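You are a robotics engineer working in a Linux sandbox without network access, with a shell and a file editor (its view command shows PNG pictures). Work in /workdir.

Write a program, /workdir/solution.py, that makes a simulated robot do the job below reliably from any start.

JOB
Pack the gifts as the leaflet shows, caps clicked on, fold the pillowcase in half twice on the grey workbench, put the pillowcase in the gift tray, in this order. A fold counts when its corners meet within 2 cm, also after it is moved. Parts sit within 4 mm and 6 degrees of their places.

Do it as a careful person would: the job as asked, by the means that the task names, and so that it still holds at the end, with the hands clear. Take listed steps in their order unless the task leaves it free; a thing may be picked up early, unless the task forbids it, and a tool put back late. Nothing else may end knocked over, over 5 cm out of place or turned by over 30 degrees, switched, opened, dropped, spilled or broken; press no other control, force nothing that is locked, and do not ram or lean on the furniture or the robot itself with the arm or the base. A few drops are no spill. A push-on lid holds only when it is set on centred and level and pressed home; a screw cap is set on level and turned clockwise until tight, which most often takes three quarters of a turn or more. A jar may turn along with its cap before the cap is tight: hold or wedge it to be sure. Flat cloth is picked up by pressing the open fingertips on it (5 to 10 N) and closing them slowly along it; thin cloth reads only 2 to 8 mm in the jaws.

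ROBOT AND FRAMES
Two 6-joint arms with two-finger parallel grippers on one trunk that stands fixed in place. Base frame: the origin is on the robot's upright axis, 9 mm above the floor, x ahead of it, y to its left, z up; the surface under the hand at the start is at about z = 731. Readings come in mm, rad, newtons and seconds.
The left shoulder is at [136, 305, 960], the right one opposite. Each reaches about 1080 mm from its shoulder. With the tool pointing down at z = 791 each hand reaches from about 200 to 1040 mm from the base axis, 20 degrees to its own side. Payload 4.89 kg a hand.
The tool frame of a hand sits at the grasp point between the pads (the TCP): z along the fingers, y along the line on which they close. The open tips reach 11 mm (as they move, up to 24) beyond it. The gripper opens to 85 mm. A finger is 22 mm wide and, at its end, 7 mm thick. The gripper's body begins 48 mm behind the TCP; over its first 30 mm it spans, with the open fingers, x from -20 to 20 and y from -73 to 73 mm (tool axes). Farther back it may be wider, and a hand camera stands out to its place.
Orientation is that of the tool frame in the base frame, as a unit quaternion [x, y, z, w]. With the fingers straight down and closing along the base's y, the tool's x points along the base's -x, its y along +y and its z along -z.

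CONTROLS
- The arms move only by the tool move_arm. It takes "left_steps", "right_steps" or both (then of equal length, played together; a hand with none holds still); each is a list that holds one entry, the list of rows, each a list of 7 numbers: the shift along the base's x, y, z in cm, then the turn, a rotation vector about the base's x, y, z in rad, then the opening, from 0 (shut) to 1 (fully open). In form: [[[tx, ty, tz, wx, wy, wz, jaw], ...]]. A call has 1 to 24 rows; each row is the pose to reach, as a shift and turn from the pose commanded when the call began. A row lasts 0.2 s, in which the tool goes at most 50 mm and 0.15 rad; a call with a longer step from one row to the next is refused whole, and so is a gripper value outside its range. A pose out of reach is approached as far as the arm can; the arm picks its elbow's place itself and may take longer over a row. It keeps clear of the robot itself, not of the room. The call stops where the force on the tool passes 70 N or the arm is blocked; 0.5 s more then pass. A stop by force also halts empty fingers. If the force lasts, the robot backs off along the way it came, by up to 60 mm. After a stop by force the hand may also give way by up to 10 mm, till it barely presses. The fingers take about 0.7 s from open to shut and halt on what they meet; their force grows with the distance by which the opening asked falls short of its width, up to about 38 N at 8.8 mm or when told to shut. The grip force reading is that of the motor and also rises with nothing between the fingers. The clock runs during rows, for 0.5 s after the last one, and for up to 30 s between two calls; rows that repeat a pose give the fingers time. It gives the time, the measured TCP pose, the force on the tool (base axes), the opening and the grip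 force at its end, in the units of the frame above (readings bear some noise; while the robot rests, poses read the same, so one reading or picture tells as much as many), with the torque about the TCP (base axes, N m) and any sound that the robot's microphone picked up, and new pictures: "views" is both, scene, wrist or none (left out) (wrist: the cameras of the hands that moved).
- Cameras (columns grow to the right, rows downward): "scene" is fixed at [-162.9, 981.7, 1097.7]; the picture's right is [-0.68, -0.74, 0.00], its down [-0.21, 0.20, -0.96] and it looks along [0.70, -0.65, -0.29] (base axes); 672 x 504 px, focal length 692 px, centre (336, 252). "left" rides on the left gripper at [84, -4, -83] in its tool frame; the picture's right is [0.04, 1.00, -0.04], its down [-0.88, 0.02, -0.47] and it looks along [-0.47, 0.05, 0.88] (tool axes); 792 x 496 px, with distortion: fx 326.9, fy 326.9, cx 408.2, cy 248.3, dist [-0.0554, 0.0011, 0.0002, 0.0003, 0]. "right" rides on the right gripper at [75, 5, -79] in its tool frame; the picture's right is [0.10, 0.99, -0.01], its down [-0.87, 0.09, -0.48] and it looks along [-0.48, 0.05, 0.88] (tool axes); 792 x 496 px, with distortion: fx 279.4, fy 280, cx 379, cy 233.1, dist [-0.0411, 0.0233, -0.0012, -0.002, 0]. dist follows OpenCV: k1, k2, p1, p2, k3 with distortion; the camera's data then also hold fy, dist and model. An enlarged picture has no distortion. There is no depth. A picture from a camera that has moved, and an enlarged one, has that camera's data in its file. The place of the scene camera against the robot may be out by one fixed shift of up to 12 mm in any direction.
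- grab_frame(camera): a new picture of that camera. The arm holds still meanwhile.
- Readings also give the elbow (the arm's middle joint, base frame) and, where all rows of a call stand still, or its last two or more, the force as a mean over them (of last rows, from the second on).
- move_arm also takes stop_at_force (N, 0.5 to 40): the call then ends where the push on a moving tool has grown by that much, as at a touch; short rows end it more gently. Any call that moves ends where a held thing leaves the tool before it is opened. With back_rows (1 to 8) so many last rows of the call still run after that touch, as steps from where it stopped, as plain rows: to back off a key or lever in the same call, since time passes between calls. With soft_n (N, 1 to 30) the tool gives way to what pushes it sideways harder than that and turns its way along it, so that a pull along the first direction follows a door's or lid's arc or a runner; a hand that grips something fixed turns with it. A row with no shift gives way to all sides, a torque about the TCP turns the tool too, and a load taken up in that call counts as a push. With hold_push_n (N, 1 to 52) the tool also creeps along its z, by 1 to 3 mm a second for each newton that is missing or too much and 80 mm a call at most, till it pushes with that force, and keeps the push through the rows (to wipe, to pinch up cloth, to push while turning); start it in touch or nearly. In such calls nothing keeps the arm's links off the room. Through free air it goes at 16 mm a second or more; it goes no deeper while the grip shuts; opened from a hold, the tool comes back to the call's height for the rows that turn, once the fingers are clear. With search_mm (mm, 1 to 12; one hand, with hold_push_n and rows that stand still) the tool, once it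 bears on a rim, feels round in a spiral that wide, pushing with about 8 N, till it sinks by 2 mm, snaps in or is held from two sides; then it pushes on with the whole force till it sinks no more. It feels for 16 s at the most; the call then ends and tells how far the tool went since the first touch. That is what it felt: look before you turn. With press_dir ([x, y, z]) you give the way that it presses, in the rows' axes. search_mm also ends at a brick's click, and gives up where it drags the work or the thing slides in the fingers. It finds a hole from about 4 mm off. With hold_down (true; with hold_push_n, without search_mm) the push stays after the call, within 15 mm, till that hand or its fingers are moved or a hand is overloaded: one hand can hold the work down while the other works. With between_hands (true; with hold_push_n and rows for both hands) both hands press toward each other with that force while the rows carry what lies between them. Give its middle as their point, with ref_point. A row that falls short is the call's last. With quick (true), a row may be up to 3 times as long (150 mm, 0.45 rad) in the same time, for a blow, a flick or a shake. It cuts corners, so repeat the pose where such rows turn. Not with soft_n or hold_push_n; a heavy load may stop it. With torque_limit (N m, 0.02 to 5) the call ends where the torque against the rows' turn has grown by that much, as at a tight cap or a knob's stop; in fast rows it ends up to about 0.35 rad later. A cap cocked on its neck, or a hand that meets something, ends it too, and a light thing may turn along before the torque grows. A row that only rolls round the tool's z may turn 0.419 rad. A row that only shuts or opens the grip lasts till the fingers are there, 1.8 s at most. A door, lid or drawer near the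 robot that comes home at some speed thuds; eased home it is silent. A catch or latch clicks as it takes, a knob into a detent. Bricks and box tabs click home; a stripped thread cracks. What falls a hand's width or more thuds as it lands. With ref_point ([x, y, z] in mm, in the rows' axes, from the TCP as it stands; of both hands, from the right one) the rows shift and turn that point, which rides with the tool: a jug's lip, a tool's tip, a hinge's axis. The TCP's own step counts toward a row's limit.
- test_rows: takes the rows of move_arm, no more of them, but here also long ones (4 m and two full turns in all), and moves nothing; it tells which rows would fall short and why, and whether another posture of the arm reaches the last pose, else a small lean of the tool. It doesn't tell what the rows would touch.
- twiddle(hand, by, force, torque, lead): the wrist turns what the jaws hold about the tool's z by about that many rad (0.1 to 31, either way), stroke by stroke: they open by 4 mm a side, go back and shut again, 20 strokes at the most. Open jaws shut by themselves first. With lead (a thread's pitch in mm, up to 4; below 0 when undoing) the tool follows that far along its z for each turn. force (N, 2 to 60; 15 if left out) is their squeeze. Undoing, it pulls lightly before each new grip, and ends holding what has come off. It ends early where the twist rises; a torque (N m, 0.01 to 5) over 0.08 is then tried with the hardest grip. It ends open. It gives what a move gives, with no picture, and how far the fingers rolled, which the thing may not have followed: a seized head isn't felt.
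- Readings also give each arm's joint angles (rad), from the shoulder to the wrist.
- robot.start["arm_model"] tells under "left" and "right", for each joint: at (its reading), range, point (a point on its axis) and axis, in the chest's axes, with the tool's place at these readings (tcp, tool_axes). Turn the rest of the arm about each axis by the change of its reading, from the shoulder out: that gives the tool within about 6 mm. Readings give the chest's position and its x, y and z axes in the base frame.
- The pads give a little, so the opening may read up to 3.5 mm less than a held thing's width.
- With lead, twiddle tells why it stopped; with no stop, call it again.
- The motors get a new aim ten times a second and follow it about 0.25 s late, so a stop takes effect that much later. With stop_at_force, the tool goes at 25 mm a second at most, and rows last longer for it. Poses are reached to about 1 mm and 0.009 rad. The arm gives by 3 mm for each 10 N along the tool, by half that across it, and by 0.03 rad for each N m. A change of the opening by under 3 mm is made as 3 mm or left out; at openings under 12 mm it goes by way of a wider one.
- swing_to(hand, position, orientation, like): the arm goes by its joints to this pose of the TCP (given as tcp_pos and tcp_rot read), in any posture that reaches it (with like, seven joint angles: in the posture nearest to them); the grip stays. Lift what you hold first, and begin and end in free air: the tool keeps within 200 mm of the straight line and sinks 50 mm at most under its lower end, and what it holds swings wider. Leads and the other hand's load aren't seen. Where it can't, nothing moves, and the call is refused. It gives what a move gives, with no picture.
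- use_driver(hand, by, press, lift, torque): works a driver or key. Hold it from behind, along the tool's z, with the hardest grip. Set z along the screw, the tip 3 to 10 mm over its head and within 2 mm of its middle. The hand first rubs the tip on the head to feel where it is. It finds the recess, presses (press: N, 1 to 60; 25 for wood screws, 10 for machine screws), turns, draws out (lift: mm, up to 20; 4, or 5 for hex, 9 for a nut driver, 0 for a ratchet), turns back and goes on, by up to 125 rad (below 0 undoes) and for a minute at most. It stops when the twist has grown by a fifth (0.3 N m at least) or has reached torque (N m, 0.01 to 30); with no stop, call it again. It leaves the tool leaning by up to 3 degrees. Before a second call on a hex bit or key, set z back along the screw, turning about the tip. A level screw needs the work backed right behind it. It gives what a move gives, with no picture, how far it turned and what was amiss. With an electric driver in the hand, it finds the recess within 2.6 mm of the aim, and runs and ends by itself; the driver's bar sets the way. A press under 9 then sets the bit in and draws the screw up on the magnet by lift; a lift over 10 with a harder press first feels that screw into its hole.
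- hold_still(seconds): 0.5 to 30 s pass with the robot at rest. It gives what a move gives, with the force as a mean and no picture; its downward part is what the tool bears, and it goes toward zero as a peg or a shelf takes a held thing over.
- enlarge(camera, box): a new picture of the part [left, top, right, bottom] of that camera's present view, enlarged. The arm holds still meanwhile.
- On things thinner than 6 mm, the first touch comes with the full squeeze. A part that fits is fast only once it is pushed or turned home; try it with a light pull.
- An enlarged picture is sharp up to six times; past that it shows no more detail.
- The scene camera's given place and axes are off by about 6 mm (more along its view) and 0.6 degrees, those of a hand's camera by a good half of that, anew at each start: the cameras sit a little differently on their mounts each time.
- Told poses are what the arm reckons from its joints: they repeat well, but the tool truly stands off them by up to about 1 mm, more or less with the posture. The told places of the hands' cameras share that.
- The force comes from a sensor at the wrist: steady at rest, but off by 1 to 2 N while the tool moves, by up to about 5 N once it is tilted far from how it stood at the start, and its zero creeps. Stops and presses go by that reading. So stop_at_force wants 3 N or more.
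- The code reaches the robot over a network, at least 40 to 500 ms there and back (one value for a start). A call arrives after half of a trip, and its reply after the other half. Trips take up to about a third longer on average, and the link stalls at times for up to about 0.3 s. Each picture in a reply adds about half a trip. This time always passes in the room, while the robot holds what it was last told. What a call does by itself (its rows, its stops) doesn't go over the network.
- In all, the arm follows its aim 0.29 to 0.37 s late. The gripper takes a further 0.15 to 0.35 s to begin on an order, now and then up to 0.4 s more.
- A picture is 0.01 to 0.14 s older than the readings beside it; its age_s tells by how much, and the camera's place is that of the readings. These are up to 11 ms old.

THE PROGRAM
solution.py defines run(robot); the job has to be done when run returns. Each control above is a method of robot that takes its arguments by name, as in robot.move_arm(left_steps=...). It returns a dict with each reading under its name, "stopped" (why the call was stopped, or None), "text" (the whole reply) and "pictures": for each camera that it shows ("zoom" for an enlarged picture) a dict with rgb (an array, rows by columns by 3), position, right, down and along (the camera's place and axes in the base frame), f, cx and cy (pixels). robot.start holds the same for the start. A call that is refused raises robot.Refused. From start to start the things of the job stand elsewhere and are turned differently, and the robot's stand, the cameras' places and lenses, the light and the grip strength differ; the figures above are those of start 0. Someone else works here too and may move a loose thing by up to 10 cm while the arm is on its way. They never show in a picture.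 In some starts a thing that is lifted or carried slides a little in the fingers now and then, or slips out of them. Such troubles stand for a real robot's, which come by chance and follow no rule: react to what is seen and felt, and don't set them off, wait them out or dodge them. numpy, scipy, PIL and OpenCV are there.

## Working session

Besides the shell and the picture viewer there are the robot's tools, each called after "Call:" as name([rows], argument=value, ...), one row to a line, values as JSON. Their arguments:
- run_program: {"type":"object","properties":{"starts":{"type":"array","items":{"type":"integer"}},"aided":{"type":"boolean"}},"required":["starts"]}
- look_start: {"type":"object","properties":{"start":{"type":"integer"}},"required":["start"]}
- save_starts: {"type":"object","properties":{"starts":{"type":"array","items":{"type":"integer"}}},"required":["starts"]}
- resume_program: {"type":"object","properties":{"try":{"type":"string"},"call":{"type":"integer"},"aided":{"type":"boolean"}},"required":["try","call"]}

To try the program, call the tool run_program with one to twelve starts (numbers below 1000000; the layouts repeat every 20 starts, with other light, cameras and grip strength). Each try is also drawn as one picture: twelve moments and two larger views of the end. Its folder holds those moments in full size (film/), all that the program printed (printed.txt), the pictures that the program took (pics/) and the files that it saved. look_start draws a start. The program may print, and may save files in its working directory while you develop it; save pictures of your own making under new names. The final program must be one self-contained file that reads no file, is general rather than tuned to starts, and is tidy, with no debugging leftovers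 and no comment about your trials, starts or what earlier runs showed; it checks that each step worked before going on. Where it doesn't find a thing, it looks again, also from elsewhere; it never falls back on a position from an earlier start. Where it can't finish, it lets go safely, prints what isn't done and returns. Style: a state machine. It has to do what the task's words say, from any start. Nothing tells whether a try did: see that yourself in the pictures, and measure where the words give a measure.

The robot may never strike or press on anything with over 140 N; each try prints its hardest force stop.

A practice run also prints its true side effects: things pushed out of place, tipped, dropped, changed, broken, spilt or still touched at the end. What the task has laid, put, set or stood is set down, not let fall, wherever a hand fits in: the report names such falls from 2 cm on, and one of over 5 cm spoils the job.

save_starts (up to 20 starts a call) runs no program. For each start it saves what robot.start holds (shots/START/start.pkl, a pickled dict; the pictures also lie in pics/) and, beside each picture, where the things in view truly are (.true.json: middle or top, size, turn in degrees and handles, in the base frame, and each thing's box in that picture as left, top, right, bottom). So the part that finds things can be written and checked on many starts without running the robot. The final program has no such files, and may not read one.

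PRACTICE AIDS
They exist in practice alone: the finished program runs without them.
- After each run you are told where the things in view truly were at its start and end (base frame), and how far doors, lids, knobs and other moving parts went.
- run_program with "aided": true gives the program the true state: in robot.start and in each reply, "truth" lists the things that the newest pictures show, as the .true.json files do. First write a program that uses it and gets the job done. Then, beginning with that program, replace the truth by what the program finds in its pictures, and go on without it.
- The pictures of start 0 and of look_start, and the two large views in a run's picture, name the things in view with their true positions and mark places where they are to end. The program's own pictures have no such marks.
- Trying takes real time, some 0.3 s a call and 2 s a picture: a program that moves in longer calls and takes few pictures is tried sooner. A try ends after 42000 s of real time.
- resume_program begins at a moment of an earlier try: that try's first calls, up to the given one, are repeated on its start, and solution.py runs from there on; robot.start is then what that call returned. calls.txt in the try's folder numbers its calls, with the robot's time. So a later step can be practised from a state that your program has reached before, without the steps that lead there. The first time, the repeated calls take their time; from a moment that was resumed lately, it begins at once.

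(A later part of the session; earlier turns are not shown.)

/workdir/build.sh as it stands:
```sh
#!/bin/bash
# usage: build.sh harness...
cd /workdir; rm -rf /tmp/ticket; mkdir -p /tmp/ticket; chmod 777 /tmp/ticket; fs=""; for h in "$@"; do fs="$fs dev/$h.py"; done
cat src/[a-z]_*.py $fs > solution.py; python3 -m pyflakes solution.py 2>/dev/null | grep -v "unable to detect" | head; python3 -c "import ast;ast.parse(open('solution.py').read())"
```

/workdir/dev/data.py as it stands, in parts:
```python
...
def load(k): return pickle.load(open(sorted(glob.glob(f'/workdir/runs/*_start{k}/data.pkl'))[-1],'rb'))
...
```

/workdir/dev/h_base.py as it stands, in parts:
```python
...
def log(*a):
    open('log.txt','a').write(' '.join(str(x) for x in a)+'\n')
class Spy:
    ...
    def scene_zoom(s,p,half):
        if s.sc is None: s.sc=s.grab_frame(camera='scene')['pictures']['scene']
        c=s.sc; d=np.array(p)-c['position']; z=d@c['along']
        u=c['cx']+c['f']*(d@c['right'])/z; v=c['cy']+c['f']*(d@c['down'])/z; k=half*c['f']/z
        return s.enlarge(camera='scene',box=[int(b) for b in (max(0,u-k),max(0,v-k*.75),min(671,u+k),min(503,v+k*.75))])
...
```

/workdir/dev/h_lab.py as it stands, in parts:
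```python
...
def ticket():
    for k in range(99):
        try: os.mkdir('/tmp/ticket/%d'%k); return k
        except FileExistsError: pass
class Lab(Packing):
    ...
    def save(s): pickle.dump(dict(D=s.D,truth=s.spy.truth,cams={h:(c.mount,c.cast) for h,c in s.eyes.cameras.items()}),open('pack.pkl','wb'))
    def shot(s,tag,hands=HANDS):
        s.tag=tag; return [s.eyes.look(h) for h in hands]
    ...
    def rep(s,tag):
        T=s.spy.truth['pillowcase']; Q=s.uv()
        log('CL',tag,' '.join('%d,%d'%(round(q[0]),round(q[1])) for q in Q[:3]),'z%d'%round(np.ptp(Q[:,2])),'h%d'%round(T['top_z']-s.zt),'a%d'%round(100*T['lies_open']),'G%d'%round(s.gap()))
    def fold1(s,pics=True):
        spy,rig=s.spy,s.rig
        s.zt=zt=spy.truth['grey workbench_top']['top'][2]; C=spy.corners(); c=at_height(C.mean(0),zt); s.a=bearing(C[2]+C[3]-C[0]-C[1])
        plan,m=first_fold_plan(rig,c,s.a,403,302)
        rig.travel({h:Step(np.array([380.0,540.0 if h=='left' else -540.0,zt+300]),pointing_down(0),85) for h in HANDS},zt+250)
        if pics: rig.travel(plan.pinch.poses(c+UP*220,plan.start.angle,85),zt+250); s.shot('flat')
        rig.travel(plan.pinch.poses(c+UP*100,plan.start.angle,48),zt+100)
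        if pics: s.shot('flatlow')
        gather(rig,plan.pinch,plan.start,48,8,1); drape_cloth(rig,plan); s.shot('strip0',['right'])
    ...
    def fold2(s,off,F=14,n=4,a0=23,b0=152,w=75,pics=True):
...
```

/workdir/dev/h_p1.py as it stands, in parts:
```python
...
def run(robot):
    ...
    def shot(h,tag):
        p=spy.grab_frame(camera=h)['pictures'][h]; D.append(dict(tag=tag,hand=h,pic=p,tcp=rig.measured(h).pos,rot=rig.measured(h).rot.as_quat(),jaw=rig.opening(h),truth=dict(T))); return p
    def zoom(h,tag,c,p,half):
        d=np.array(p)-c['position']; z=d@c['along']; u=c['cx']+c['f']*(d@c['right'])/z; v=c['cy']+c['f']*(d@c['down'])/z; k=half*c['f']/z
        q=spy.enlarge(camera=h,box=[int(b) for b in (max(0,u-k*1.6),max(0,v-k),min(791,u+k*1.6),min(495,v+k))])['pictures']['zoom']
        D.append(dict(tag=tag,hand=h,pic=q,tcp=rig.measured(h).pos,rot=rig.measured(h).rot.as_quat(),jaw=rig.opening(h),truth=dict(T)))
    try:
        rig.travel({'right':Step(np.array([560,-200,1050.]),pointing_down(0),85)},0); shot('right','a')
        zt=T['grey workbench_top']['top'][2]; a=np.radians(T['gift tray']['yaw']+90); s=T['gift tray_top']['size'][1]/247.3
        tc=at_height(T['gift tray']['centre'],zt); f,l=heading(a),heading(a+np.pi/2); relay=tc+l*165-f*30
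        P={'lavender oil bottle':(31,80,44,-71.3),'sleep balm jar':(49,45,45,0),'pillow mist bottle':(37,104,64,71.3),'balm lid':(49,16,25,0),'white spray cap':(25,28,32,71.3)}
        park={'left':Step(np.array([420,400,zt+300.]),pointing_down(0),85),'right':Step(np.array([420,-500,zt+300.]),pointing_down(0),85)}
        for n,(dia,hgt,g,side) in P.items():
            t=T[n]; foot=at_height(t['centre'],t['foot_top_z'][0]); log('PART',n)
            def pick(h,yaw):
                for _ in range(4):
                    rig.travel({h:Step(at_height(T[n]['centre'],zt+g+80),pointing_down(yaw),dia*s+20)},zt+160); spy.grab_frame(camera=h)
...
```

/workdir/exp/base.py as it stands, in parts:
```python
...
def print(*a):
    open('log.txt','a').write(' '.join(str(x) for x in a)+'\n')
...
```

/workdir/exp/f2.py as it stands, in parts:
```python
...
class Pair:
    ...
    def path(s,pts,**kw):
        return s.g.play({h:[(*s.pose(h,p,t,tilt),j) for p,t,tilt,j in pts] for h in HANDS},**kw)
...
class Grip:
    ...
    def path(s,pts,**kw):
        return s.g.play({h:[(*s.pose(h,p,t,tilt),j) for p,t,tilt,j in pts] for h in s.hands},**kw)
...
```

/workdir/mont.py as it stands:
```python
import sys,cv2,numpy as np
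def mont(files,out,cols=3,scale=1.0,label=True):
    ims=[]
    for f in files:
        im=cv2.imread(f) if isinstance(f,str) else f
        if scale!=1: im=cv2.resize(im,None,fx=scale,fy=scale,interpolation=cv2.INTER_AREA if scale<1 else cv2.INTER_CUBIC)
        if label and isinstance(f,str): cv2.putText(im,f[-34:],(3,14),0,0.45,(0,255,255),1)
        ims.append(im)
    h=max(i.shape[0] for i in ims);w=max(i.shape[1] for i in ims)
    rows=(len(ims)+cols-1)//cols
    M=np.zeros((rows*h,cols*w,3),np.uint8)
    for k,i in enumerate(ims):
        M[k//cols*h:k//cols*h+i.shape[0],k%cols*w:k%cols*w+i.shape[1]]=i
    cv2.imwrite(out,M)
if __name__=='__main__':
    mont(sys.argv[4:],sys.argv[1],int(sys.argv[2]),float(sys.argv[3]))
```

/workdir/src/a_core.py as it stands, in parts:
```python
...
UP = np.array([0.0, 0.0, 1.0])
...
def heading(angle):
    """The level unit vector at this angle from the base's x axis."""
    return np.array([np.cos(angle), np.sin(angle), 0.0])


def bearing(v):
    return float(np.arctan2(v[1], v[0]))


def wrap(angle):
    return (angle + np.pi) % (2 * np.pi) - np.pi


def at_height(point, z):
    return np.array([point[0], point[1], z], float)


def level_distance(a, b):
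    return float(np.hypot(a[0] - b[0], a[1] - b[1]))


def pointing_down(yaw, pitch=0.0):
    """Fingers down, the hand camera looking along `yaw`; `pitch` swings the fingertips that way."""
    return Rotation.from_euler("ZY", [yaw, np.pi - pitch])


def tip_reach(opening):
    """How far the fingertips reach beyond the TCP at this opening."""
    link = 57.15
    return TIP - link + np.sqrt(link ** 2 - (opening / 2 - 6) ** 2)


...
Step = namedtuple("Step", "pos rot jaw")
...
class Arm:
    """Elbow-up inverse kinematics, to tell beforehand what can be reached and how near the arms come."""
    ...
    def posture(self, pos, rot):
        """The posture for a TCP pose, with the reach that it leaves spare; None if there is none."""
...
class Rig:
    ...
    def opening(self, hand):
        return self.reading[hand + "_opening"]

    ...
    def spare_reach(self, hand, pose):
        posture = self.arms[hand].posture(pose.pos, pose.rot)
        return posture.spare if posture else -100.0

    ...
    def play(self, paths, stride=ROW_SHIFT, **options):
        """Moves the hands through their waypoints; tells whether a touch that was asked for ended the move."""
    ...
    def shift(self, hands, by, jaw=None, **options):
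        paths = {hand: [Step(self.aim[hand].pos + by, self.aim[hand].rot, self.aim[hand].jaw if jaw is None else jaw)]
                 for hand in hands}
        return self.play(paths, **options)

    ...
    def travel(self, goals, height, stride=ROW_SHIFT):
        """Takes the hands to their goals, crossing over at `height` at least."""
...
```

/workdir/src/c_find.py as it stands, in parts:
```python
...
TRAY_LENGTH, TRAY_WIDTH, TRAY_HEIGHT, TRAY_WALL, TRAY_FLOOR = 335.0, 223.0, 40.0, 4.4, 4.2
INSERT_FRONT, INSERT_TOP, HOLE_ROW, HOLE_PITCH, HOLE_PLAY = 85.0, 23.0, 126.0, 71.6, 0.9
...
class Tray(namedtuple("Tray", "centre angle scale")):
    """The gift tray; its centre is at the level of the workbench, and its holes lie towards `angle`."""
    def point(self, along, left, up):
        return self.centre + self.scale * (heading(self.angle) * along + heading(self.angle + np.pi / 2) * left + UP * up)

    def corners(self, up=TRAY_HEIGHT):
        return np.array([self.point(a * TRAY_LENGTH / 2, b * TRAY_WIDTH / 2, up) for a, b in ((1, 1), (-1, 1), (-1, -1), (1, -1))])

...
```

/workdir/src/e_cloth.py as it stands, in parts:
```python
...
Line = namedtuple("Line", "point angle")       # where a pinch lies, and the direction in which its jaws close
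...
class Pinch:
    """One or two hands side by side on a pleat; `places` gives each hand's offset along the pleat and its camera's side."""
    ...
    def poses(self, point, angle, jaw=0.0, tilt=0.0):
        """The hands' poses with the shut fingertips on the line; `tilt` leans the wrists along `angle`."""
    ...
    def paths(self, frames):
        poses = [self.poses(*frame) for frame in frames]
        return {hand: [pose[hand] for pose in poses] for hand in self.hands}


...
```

View /workdir/v/a.jpg

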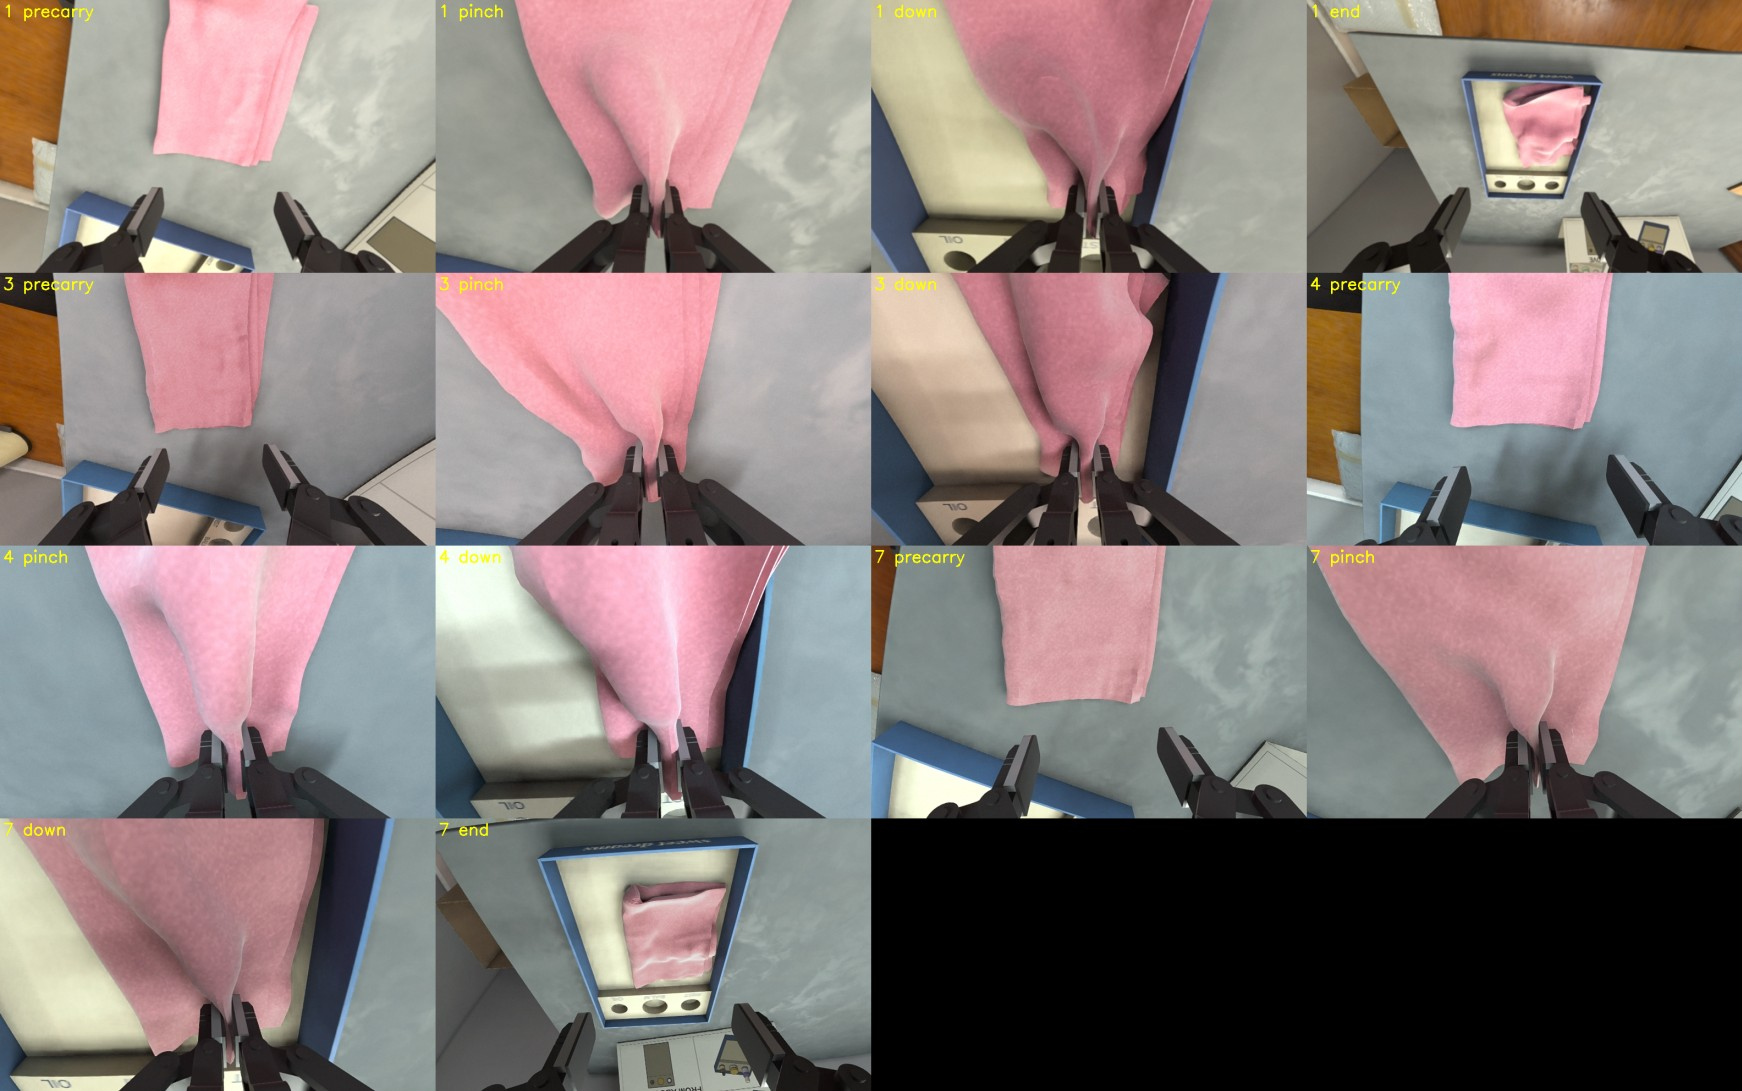

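```bash
cd /workdir && grep -l "VAR.*conv" runs/*/log.txt runs/*/printed.txt 2>/dev/null | head -20; for f in $(grep -l "VAR.*\(conv\|swing\)" runs/014*/log.txt runs/014*/printed.txt 2>/dev/null); do grep -E "VAR|^(CL )?(laid|open|done|lift) |CL" $f | grep -v "F\[" | grep -vE "hang|half|swept|f1" | sed -E 's/^CL //; s/ +/ /g' | cut -c1-100 | tr '\n' '|'; echo; done | cut -c1-520
```

```text
runs/014_start1128/log.txt
runs/014_start1148/log.txt
runs/014_start1168/log.txt
runs/014_start1188/log.txt
runs/014_start1208/log.txt
runs/014_start1228/log.txt
runs/015_start1128/log.txt
runs/015_start1148/log.txt
runs/015_start1208/log.txt
runs/015_start1228/log.txt
VAR 0 swing 50 10 drop 170|CLOTH done [[760, 67, 750], [461, 27, 751], [454, 24, 753], [753, 65, 752]] top 766.0 open 0.54 d03 |lift (-229 -194 0) (-112 85 1) (-110 90 5) (-207 -192 3) top 53 open 0.45 d03 21 d12 6 max 307|laid (-100 -281 0) (1 -8 0) (-156 79 0) (-43 -185 1) top 50 open 0.34 d03 111 d12 179 max 365|done (-99 -282 0) (1 -8 0) (-159 79 0) (-43 -185 1) top 45 open 0.36 d03 112 d12 182 max 366|
VAR 1 swing 50 10 unpinch 170|CLOTH done [[759, 71, 750], [461, 27, 751], [455, 22, 753], [753, 69, 752]] top 766.0 open 0.53 d03 |lift (-241 -168 0) (-85 73 1) (-52 81 13) (-228 -160 2) top 55 open 0.43 d03 15 d12 35 max 313|laid (-18 -198 0) (31 -114 0) (-77 83 5) (-48 -156 0) top 52 open 0.31 d03 51 d12 224 max 287|done (-11 -197 0) (35 -116 0) (-86 87 1) (-42 -157 0) top 32 open 0.33 d03 50 d12 236 max 293|
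VAR 2 swing 70 10 drop 170|CLOTH done [[760, 68, 750], [461, 28, 751], [455, 24, 753], [753, 66, 752]] top 766.0 open 0.53 d03 |lift (-301 -98 0) (-44 60 0) (-34 61 3) (-285 -97 2) top 46 open 0.41 d03 16 d12 10 max 310|laid (-105 -248 0) (19 4 0) (-116 79 0) (-59 -208 0) top 51 open 0.33 d03 60 d12 154 max 326|done (-107 -245 0) (20 4 0) (-118 78 0) (-59 -208 0) top 52 open 0.33 d03 60 d12 156 max 323|
VAR 3 swing 70 10 unpinch 170|CLOTH done [[759, 69, 750], [460, 27, 751], [455, 22, 753], [753, 68, 752]] top 766.0 open 0.53 d03 |lift (-311 -63 0) (-40 61 0) (-30 65 4) (-300 -64 2) top 29 open 0.46 d03 11 d12 11 max 308|laid (-169 -68 0) (69 -48 0) (-89 98 0) (-132 -46 2) top 45 open 0.25 d03 42 d12 214 max 238|done (-110 -59 0) (113 -89 -3) (-17 97 0) (-72 -41 2) top 42 open 0.27 d03 42 d12 227 max 227|
VAR 4 swing 44 14 unpinch 155|CLOTH done [[759, 68, 750], [460, 28, 750], [454, 22, 752], [752, 67, 752]] top 766.0 open 0.53 d03 |lift (-217 -185 0) (-80 77 0) (-80 86 2) (-211 -178 2) top 47 open 0.39 d03 9 d12 9 max 304|laid (-10 -231 0) (18 -20 0) (-103 63 1) (-68 -212 0) top 51 open 0.29 d03 61 d12 146 max 308|done (4 -218 0) (23 -24 0) (-101 62 1) (-61 -212 0) top 46 open 0.3 d03 65 d12 151 max 299|
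VAR 5 swing 60 14 back 180|CLOTH done [[758, 69, 750], [460, 27, 751], [454, 23, 753], [752, 66, 752]] top 767.0 open 0.53 d03 |lift (-228 -208 0) (-124 76 1) (-122 83 6) (-218 -200 3) top 45 open 0.46 d03 12 d12 8 max 309|laid (-46 -292 1) (32 -52 0) (-129 68 0) (-51 -223 0) top 45 open 0.37 d03 68 d12 200 max 368|done (-12 -292 1) (38 -17 0) (-132 65 0) (-25 -216 0) top 37 open 0.41 d03 76 d12 187 max 376|
VAR 6 conv 50 10 0.0 170|CLOTH done [[760, 69, 750], [461, 28, 750], [454, 24, 753], [752, 67, 752]] top 766.0 open 0.54 d03 |lift (-7 -14 0) (-302 13 0) (-309 11 3) (-14 -11 2) top 15 open 0.52 d03 7 d12 8 max 303|laid (-296 13 0) (1 -13 0) (8 -11 3) (-288 11 2) top 15 open 0.52 d03 8 d12 8 max 304|open (-300 11 0) (0 -1 0) (9 1 3) (-292 9 2) top 15 open 0.51 d03 8 d12 9 max 308|done (-226 -2 0) (73 6 0) (81 8 3) (-218 -4 2) top 15 open 0.53 d03 8 d12 9 max 307|
VAR 7 conv 44 14 0.0 170|CLOTH done [[760, 69, 750], [461, 28, 750], [454, 23, 752], [752, 68, 752]] top 766.0 open 0.53 d03 |lift (-8 -4 0) (-293 8 0) (-300 5 3) (-16 -4 2) top 18 open 0.47 d03 8 d12 8 max 292|laid (-172 -98 0) (81 -1 -38) (93 -7 -62) (-143 -101 2) top 32 open 0.39 d03 29 d12 27 max 287|open (-168 -100 0) (73 1 -40) (85 11 -60) (-139 -102 2) top 21 open 0.34 d03 29 d12 24 max 282|done (9 -231 -740) (80 -52 -740) (85 -133 -740) (73 -83 -735) top -677 open 0.17 d03 161 d12 80 max |
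VAR 8 conv 70 10 0.0 170|CLOTH done [[757, 67, 750], [458, 26, 751], [453, 23, 754], [751, 66, 752]] top 767.0 open 0.53 d03 |lift (3 -10 0) (-299 6 1) (-307 10 5) (-7 -7 3) top 20 open 0.49 d03 10 d12 9 max 309|laid (-306 10 0) (-4 -5 1) (3 -10 5) (-296 6 3) top 21 open 0.49 d03 11 d12 9 max 309|open (-307 9 0) (-5 0 1) (3 -4 5) (-298 6 3) top 21 open 0.5 d03 10 d12 9 max 310|done (-210 8 0) (91 -5 -5) (99 -10 -4) (-201 6 3) top 20 open 0.51 d03 10 d12 9 max 310|
VAR 9 conv 50 10 0.5 170|CLOTH done [[760, 68, 750], [461, 28, 750], [454, 23, 753], [752, 65, 752]] top 766.0 open 0.54 d03 |lift (6 16 0) (-292 9 0) (-300 6 3) (-1 24 2) top 16 open 0.5 d03 10 d12 8 max 306|laid (-308 -16 0) (-10 -9 0) (-2 -7 3) (-302 -29 2) top 17 open 0.5 d03 14 d12 9 max 306|open (-309 -16 0) (-10 -3 0) (-3 -1 3) (-302 -30 2) top 17 open 0.49 d03 15 d12 8 max 306|done (-230 -24 0) (68 -2 0) (75 0 3) (-224 -36 2) top 15 open 0.52 d03 13 d12 8 max 306|
VAR 10 conv 60 14 0.5 155|CLOTH done [[760, 69, 750], [461, 27, 750], [455, 23, 752], [753, 68, 752]] top 765.0 open 0.53 d03 |lift (3 9 0) (-298 12 1) (-303 8 2) (-2 21 2) top 13 open 0.49 d03 13 d12 6 max 306|laid (-305 -9 0) (-4 -12 1) (2 -8 2) (-299 -21 2) top 14 open 0.49 d03 13 d12 6 max 306|open (-305 -9 0) (-4 -9 1) (1 -6 3) (-299 -22 2) top 16 open 0.49 d03 14 d12 6 max 305|done (-222 -15 0) (72 3 0) (78 6 2) (-215 -27 2) top 14 open 0.49 d03 13 d12 6 max 299|
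VAR 11 conv 50 14 0.0 180|CLOTH done [[760, 70, 750], [462, 26, 750], [455, 23, 753], [753, 69, 752]] top 765.0 open 0.53 d03 |lift (4 -6 0) (-298 0 0) (-305 -2 3) (-5 -6 2) top 21 open 0.48 d03 9 d12 8 max 308|laid (-305 6 0) (-4 0 0) (4 2 3) (-296 6 2) top 21 open 0.48 d03 9 d12 8 max 308|open (-309 7 0) (-7 16 0) (0 18 3) (-300 7 2) top 21 open 0.48 d03 9 d12 8 max 309|done (-258 -14 0) (34 34 0) (42 39 3) (-248 -14 2) top 18 open 0.51 d03 10 d12 9 max 304|
```

```bash
cd /workdir && python3 - <<'EOF'
import sys; sys.path.insert(0,'/workdir/dev')
from pk import *
for s in (1,2,4,3,5,8,9):
    d=pickle.load(open(f'runs/032_start{s}/pack.pkl','rb')); o=''
    X=[x for x in d['D'] if x['tag'] in('f2','dragu','dragv','fenceu','fencev')][:3]
    for a,b in zip(X,X[1:]):
        t=a['t']; ax=np.array([-heading(t),heading(t+np.pi/2)]); A,B=a['truth']['pillowcase'],b['truth']['pillowcase']
        o+=' %s %s centre %s'%(b['tag'],((np.array(B['own_corners'])-A['own_corners'])@ax.T).round().astype(int).tolist(),((np.array(B['centre'])-A['centre'])@ax.T).round())
    print(s,o)
EOF
ls runs/020_start0/pics runs/021_start18/pics; python3 mont.py v/a.jpg 3 0.8 $(ls runs/020_start0/pics/*zoom.png | head -2) $(ls runs/020_start14/pics/*zoom.png | sed -n 2p) $(ls runs/021_start18/pics/*zoom.png | sed -n 2,3p) $(ls runs/021_start1168/pics/*zoom.png | tail -1)
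```

```text
1  dragu [[-11, 4], [-10, 3], [-9, 4], [-7, 4]] centre [-4.  2.] dragu [[-11, 5], [-10, 6], [-10, 5], [-11, 4]] centre [-4.  2.]
2  dragu [[-6, 1], [-5, 2], [-6, 1], [-4, 1]] centre [-1.  1.] dragu [[-7, 7], [-7, 5], [-8, 5], [-7, 5]] centre [-2.  3.]
4  dragu [[-14, 7], [-12, 5], [-11, 6], [-12, 8]] centre [-5.  1.] dragu [[-13, 7], [-14, 7], [-15, 5], [-14, 6]] centre [-5.  2.]
3  fenceu [[-12, -1], [-5, 0], [-4, 1], [-4, 2]] centre [-2.  0.] fencev [[3, -3], [3, -3], [1, -12], [2, -2]] centre [ 0. -1.]
5  fenceu [[-13, 2], [-17, 1], [-18, 0], [-12, 2]] centre [-5. -1.] fenceu [[-12, 2], [-11, 2], [-13, 2], [-12, 1]] centre [-5. -1.]
8  fenceu [[-3, 0], [-3, 0], [-2, 0], [-3, 1]] centre [-1. -0.] fenceu [[-4, 0], [-2, 0], [-4, 0], [-2, 0]] centre [-1. -0.]
9  fenceu [[-13, 2], [-6, 1], [-5, 2], [-11, 4]] centre [-5. -0.] fenceu [[-5, 3], [-4, 2], [-4, 1], [-5, 2]] centre [-2. -1.]
runs/020_start0/pics:
000_left.json
000_left.png
000_right.json
000_right.png
000_scene.json
000_scene.png
012_zoom.json
012_zoom.png
023_zoom.json
023_zoom.png
036_zoom.json
036_zoom.png
037_right.json
037_right.png
050_right.json
050_right.png

runs/021_start18/pics:
000_left.json
000_left.png
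000_right.json
000_right.png
000_scene.json
000_scene.png
012_right.json
012_right.png
023_right.json
023_right.png
032_zoom.json
032_zoom.png
036_right.json
036_right.png
047_right.json
047_right.png
```

View /workdir/v/a.jpg

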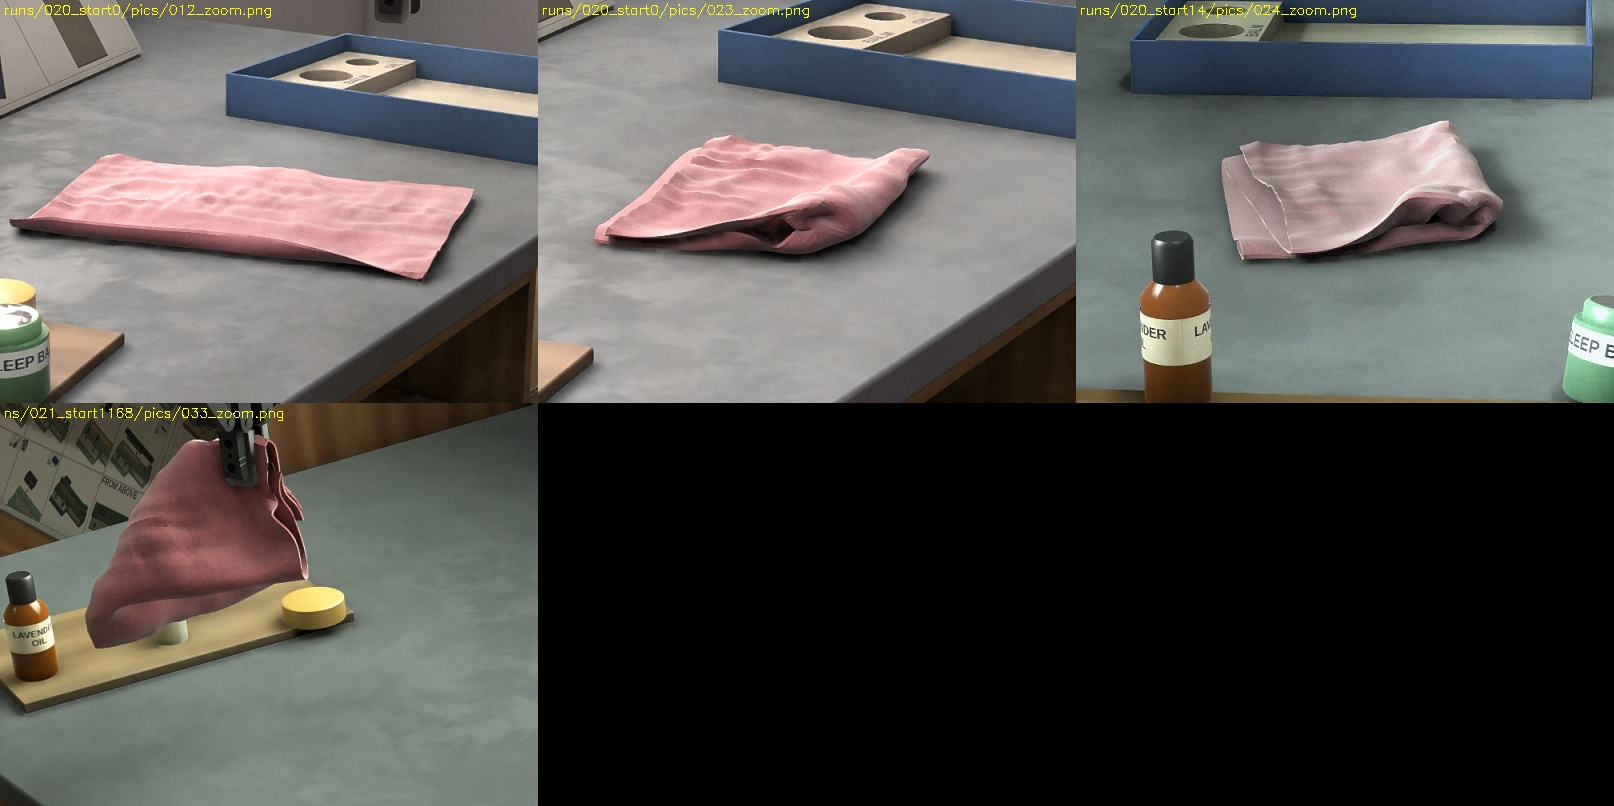

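```bash
cd /workdir && ls runs/021_start1028/pics/*.png | tr '\n' ' '; python3 mont.py v/a.jpg 4 0.55 $(ls runs/021_start1028/pics/*.png | tail -4) $(ls runs/021_start18/pics/*.png | tail -4); grep -n "^6[2-6]" runs/032_start0/calls.txt | cut -c1-260; python3 - <<'EOF'
import sys; sys.path.insert(0,'/workdir/dev')
from pk import *
st=pickle.load(open('shots/0/start.pkl','rb')); arm=Arm(st['arm_model']['right'],np.array(st['chest position']))
d=pickle.load(open('runs/032_start0/pack.pkl','rb'))
for x in d['D']:
    if x['tag'] in('out','diag','f2','precarry'):
        p=arm.posture(x['tcp'],Rotation.from_quat(x['rot'])); print(x['tag'],x['tcp'],np.degrees(x['t']),p and p[:2],arm.roll_limit, Rotation.from_quat(x['rot']).as_matrix()[:,[0,2]].T.round(2).tolist())
EOF
```

```text
runs/021_start1028/pics/000_left.png runs/021_start1028/pics/000_right.png runs/021_start1028/pics/000_scene.png runs/021_start1028/pics/012_right.png runs/021_start1028/pics/023_right.png runs/021_start1028/pics/032_zoom.png runs/021_start1028/pics/034_zoom.png runs/021_start1028/pics/038_right.png runs/021_start1028/pics/049_right.png 62:62 139.9 s enlarge
63:63 143.0 s move_arm
64:64 144.0 s move_arm
65:65 144.2 s enlarge
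66:66 146.1 s move_arm
out [783.9  90.9 863.8] -143.24438899682494 (np.float64(24.170420624943745), np.float64(-1.8514976130342702)) 3.05433 [[0.56, -0.76, -0.34], [-0.2, 0.28, -0.94]]
diag [789.3  95.5 861.9] -143.24438899682494 None 3.05433 [[0.66, -0.67, -0.35], [-0.25, 0.24, -0.94]]
f2 [765.7 122.2 862.7] -143.24438899682494 None 3.05433 [[0.92, 0.39, -0.07], [-0.08, 0.02, -1.0]]
precarry [760.  126.3 930.2] -143.24438899682494 None 3.05433 [[0.91, 0.4, -0.05], [-0.06, 0.02, -1.0]]
```

View /workdir/v/a.jpg

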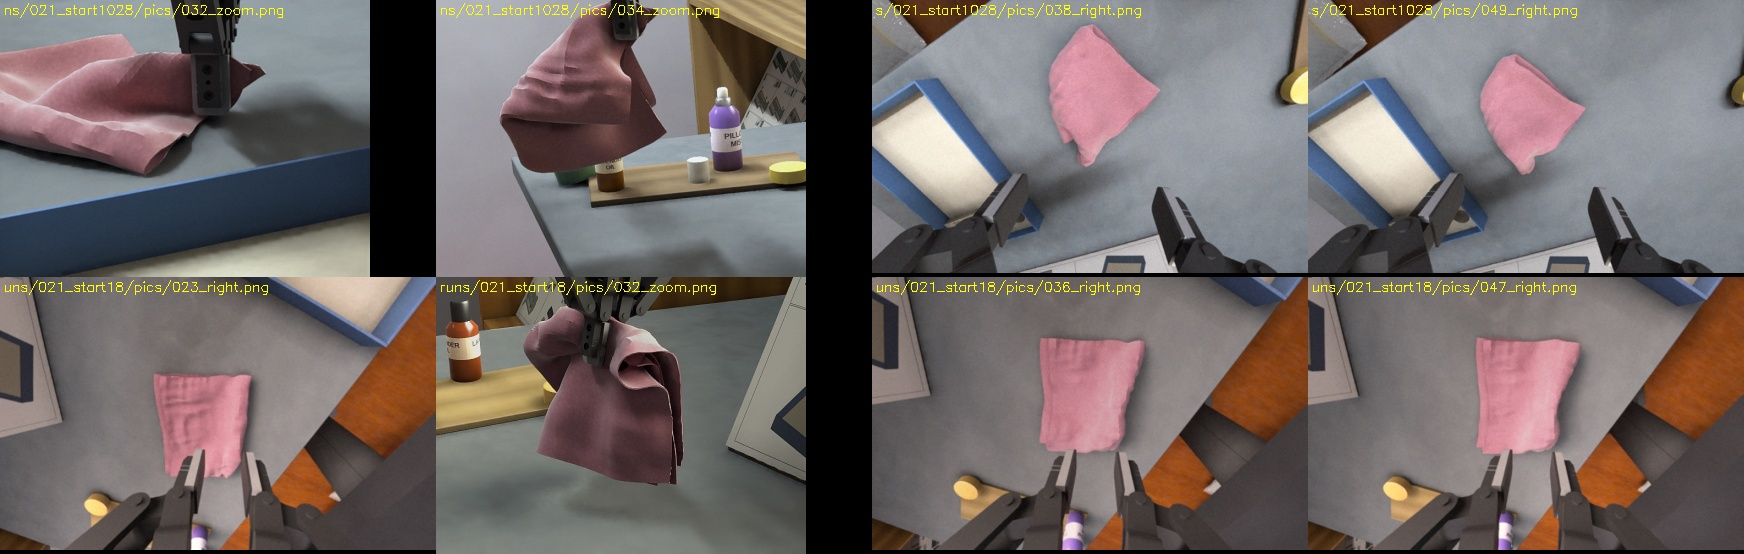

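```bash
cd /workdir && cat > dev/h_k2.py <<'EOF'
def true_tray(s):
    tr=s.spy.truth['gift tray_top']; ta=np.radians(tr['yaw']); ta=s.a+wrap(4*(ta-s.a))/4; sc=tr['size'][1]/247
    return Tray(at_height(tr['top'],s.zt)+heading(ta)*39*sc,ta,sc)
def peek(s,tag):
    s.shot(tag,['right']); s.rep(tag)
def square(s,kind,d,w,block):
    rig,zt,t=s.rig,s.zt,s.t; C=at_height(s.spy.corners().mean(0),zt); yaw=t-np.pi/4; inw=heading(yaw); rot=pointing_down(yaw)
    def st(depth,jaw,up=8): return Step(C+inw*depth+UP*(tip_reach(jaw)+up),rot,jaw)
    if block:
        O=C+heading(t)*148+heading(t-np.pi/2)*205
        rig.travel({'right':st(-20,85,150)},zt+100)
        rig.travel({'left':Step(O+inw*2+UP*(tip_reach(35)+4),pointing_down(yaw+np.pi),35)},zt+100)
    if kind=='sq':
        rig.travel({'right':st(d,85)},zt+70)
        rig.play({'right':[st(d,85)]*4+[st(d,85)._replace(jaw=j) for j in np.linspace(85,w,5)[1:]]+[st(d,85)._replace(jaw=w)]*2},hold_push_n=3)
        rig.shift(['right'],UP*0,85)
    else:
        d0=w/2-11-18; rig.travel({'right':st(d0,w)},zt+70)
        rig.play({'right':[st(d0,w)]*4+[st(k,w) for k in np.linspace(d0,d0+18+d,7)[1:]]+[st(d0,w)]},hold_push_n=3)
    rig.travel({'right':st(10,85,130)},zt+70)
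    if block: rig.shift(['left'],UP*150)
    s.shot(kind,['right']); s.rep(kind+'(%d)'%level_distance(s.spy.corners().mean(0),C)); reframe(s)
def reframe(s):
    H=np.array(s.spy.truth['pillowcase']['corners']); a=[bearing(H[k]-H[k-1]) for k in range(4)]
    s.t+=np.mean([wrap(4*(b-s.t))/4 for b in a])
def face_carry(s,edge,along,over=45,tilt=.9):
    rig,zt,t,a=s.rig,s.zt,s.t,s.a; C=at_height(s.spy.corners().mean(0),zt); T,V=heading(t),heading(t+np.pi/2)
    p,n={'spine':(C+T*146-V*along,t),'open':(C+T*along,t+np.pi/2),'crease':(C+T*along-V*203,t-np.pi/2)}[edge]
    M=C+T*65-V*95; N=a+np.pi; turn=wrap(N-n); R=Rotation.from_rotvec(UP*turn)
    e=s.c0+heading(N)*221; e=e+heading(a+np.pi/2)*np.clip(-e[1]+20,-120,100); goal=e+heading(N)*over
    yaw=t-np.pi/2 if edge!='crease' else t-np.pi
    st=Step(M+UP*(tip_reach(70)+22),pointing_down(yaw),70); en=Step(goal+R.apply(st.pos-p),R*st.rot,70)
    rig.travel({'left':Step(np.array([380,540,zt+300.]),pointing_down(0),85)},zt+200)
    rig.travel({'right':st},zt+100); rig.play({'right':[st]*7},hold_push_n=3); z=rig.aim['right'].pos[2]
    rig.play({'right':[en._replace(pos=at_height(en.pos,z))]},stride=15,hold_push_n=3); rig.shift(['right'],UP*150); s.t+=turn; peek(s,'slid')
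    P=Pinch({'right':(0,1)}); out=heading(N)
    fr=[(e+out*40+UP*110,N,70,tilt),(e+out*85+UP*50,N,70,tilt),(e+out*70-UP*15,N,70,tilt),(e-out*12-UP*5,N,70,tilt)]
    log('CL m%d'%min(rig.spare_reach('right',P.poses(*f)['right']) for f in fr))
    rig.travel(P.poses(*fr[0]),zt+130); rig.play(P.paths(fr[1:3]),stride=20); rig.play(P.paths(fr[3:]),stride=8,stop_at_force=8)
    rig.play(P.paths([(e+out*(-12+18*k)+UP*(-5+15*k),N,70*(1-k),tilt) for k in (.2,.4,.6,.8,1,1)]))
    s.spy.scene_zoom(e,150); s.rep('grip%.1f'%rig.opening('right'))
    tr=true_tray(s); sc=tr.scale; dep=over-6
    if edge=='spine': E=Line(tr.point(-39,0,TRAY_FLOOR)+heading(tr.angle)*(102-along)+heading(tr.angle+np.pi/2)*(107*sc-15-146+dep),tr.angle-np.pi/2); H,run=190,70
    else: E=Line(tr.point(INSERT_FRONT,0,TRAY_FLOOR)-heading(tr.angle)*(210-dep)+heading(tr.angle+np.pi/2)*(along-73)*(1 if edge=='open' else -1),tr.angle+np.pi); H,run=230,100
    beg=E.point-heading(E.angle)*run+UP*H; top=e+UP*H-out*run; tn=wrap(E.angle-N)
    rig.play(P.paths([(top+(beg-top)*k,N+tn*k,0,tilt) for k in np.linspace(0,1,5)]),stride=25); s.t+=tn
    s.spy.scene_zoom(beg-UP*80,190); s.rep('hang')
    low=E.point+UP*16
    rig.play(P.paths([(beg-UP*50+(low-beg+UP*50)*k,E.angle,0,tilt+(.4-tilt)*k**2) for k in np.linspace(0,.8,13)]))
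    rig.play(P.paths([(beg-UP*50+(low-beg+UP*50)*k,E.angle,0,tilt+(.4-tilt)*k**2) for k in np.linspace(.85,1,4)]),stride=6,stop_at_force=10); peek(s,'down')
    o=heading(E.angle)
    rig.play(P.paths([(low+UP*6,E.angle,25,.4)]*3+[(low+UP*25+o*12,E.angle,25,.4),(low+UP*45+o*35,E.angle,25,.4),(low+UP*200-o*40,E.angle,85,0)]),stride=25)
    peek(s,'tray'); s.spy.scene_zoom(E.point,160)
def run(robot):
    s=Lab(robot); rig=s.rig; i=ticket()
    off=[-2,1,-5.5][i%3]
    sq=[('sq',14,30,0),('sq',14,15,0),('sq',14,25,1),('vp',30,45,0),('vp',15,45,1),('sq',22,45,0)][i//2]
    gr=[('spine',100),('open',55),('open',85),('crease',75)][i%4]
    log('CL',off,*sq,*gr)
    try:
        s.c0=at_height(s.spy.corners().mean(0),s.spy.truth['grey workbench_top']['top'][2])
        s.fold1(False); s.fold2(off,pics=False); s.rep('f2'); reframe(s)
        for k in range(2): square(s,*sq)
        face_carry(s,*gr)
    except Exception as e: log('CL EXC',repr(e)[:150],traceback.extract_tb(e.__traceback__)[1].lineno)
    finally: s.save()
EOF
./build.sh h_base h_lab h_k2; python3 - <<'EOF'
import pickle,numpy as np,json,glob
np.set_printoptions(precision=0,suppress=True)
h=lambda a:np.array([np.cos(a),np.sin(a),0])
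for s in (1,2,3,4):
    d=pickle.load(open(f'/workdir/runs/032_start{s}/pack.pkl','rb'))
    x=[x for x in d['D'] if x['tag']=='folded0'][0]; T=x['truth']['pillowcase']; C=np.mean(T['own_corners'],0); t=x['t']
    print(((np.array(T['corners'])-C)@np.array([h(t),h(t-np.pi/2),[0,0,1]]).T).round().tolist())
    T=d['D'][0]['truth']; b=T['grey workbench_top']; C=np.array(T['pillowcase']['own_corners']); a=np.arctan2(*(C[2]+C[3]-C[0]-C[1])[1::-1]); print(b['size'],b['yaw'],np.degrees(a),(np.array(b['top'])-C.mean(0))@h(a)-b['size'][1]/2,T['gift tray_top']['size'],x['tray'][2])
EOF
```

```text
[[-20.0, 7.0, -2.0], [-2.0, 194.0, -2.0], [140.0, 174.0, 25.0], [145.0, -7.0, 19.0]]
[1190.0, 800.0] -90.0 -1.4232048466331204 -220.96052794324237 [200.0, 231.0] 0.9392017533374785
[[-10.0, 3.0, 0.0], [-6.0, 193.0, -2.0], [136.0, 184.0, 20.0], [147.0, -3.0, 10.0]]
[1190.0, 800.0] -97.0 -8.341080073190213 -220.32040070567476 [205.0, 238.0] 0.9644110898706768
[[-10.0, 4.0, -0.0], [-8.0, 191.0, -2.0], [136.0, 187.0, 22.0], [148.0, -3.0, 12.0]]
[1190.0, 800.0] -90.0 -1.0661755483548483 -220.93082131930035 [226.0, 261.0] 1.0557433729565118
[[-13.0, 3.0, -2.0], [19.0, 196.0, 20.0], [147.0, 169.0, 30.0], [147.0, -15.0, 14.0]]
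[1190.0, 800.0] -89.0 -0.21352365565448744 -220.63851259425323 [201.0, 233.0] 0.937667589300608
```

```bash
cd /workdir && sed -i 's/V\*203/V*194/; s/heading(t)\*148+heading(t-np.pi\/2)\*205/heading(t)*140+heading(t-np.pi\/2)*187/; s/(210-dep)/(203-dep)/' dev/h_k2.py && ./build.sh h_base h_lab h_k2 && python3 -c "
import json
for s in range(20):
    d=json.load(open(f'shots/{s}/pics/000_scene.true.json')); d=d if isinstance(d,list) else d['things']
    print(s,[[int(v) for v in t['centre'][:2]] for t in d if t['name']=='pillowcase'],[t['yaw']+90 for t in d if t['name']=='grey workbench'],end='; ')"
```

```text
0 [[688, 191]] [14.0]; 1 [[638, -65]] [0.0]; 2 [[519, -63]] [-7.0]; 3 [[558, -12]] [0.0]; 4 [[576, 43]] [1.0]; 5 [[643, -9]] [-8.0]; 6 [[600, -94]] [-11.0]; 7 [[695, -99]] [-9.0]; 8 [[612, 130]] [3.0]; 9 [[689, -140]] [-14.0]; 10 [[609, -26]] [-8.0]; 11 [[686, 133]] [13.0]; 12 [[602, -167]] [-14.0]; 13 [[614, 148]] [14.0]; 14 [[692, 160]] [14.0]; 15 [[627, 47]] [-6.0]; 16 [[607, -11]] [-10.0]; 17 [[603, 79]] [8.0]; 18 [[545, 12]] [1.0]; 19 [[576, 67]] [5.0]; 
```

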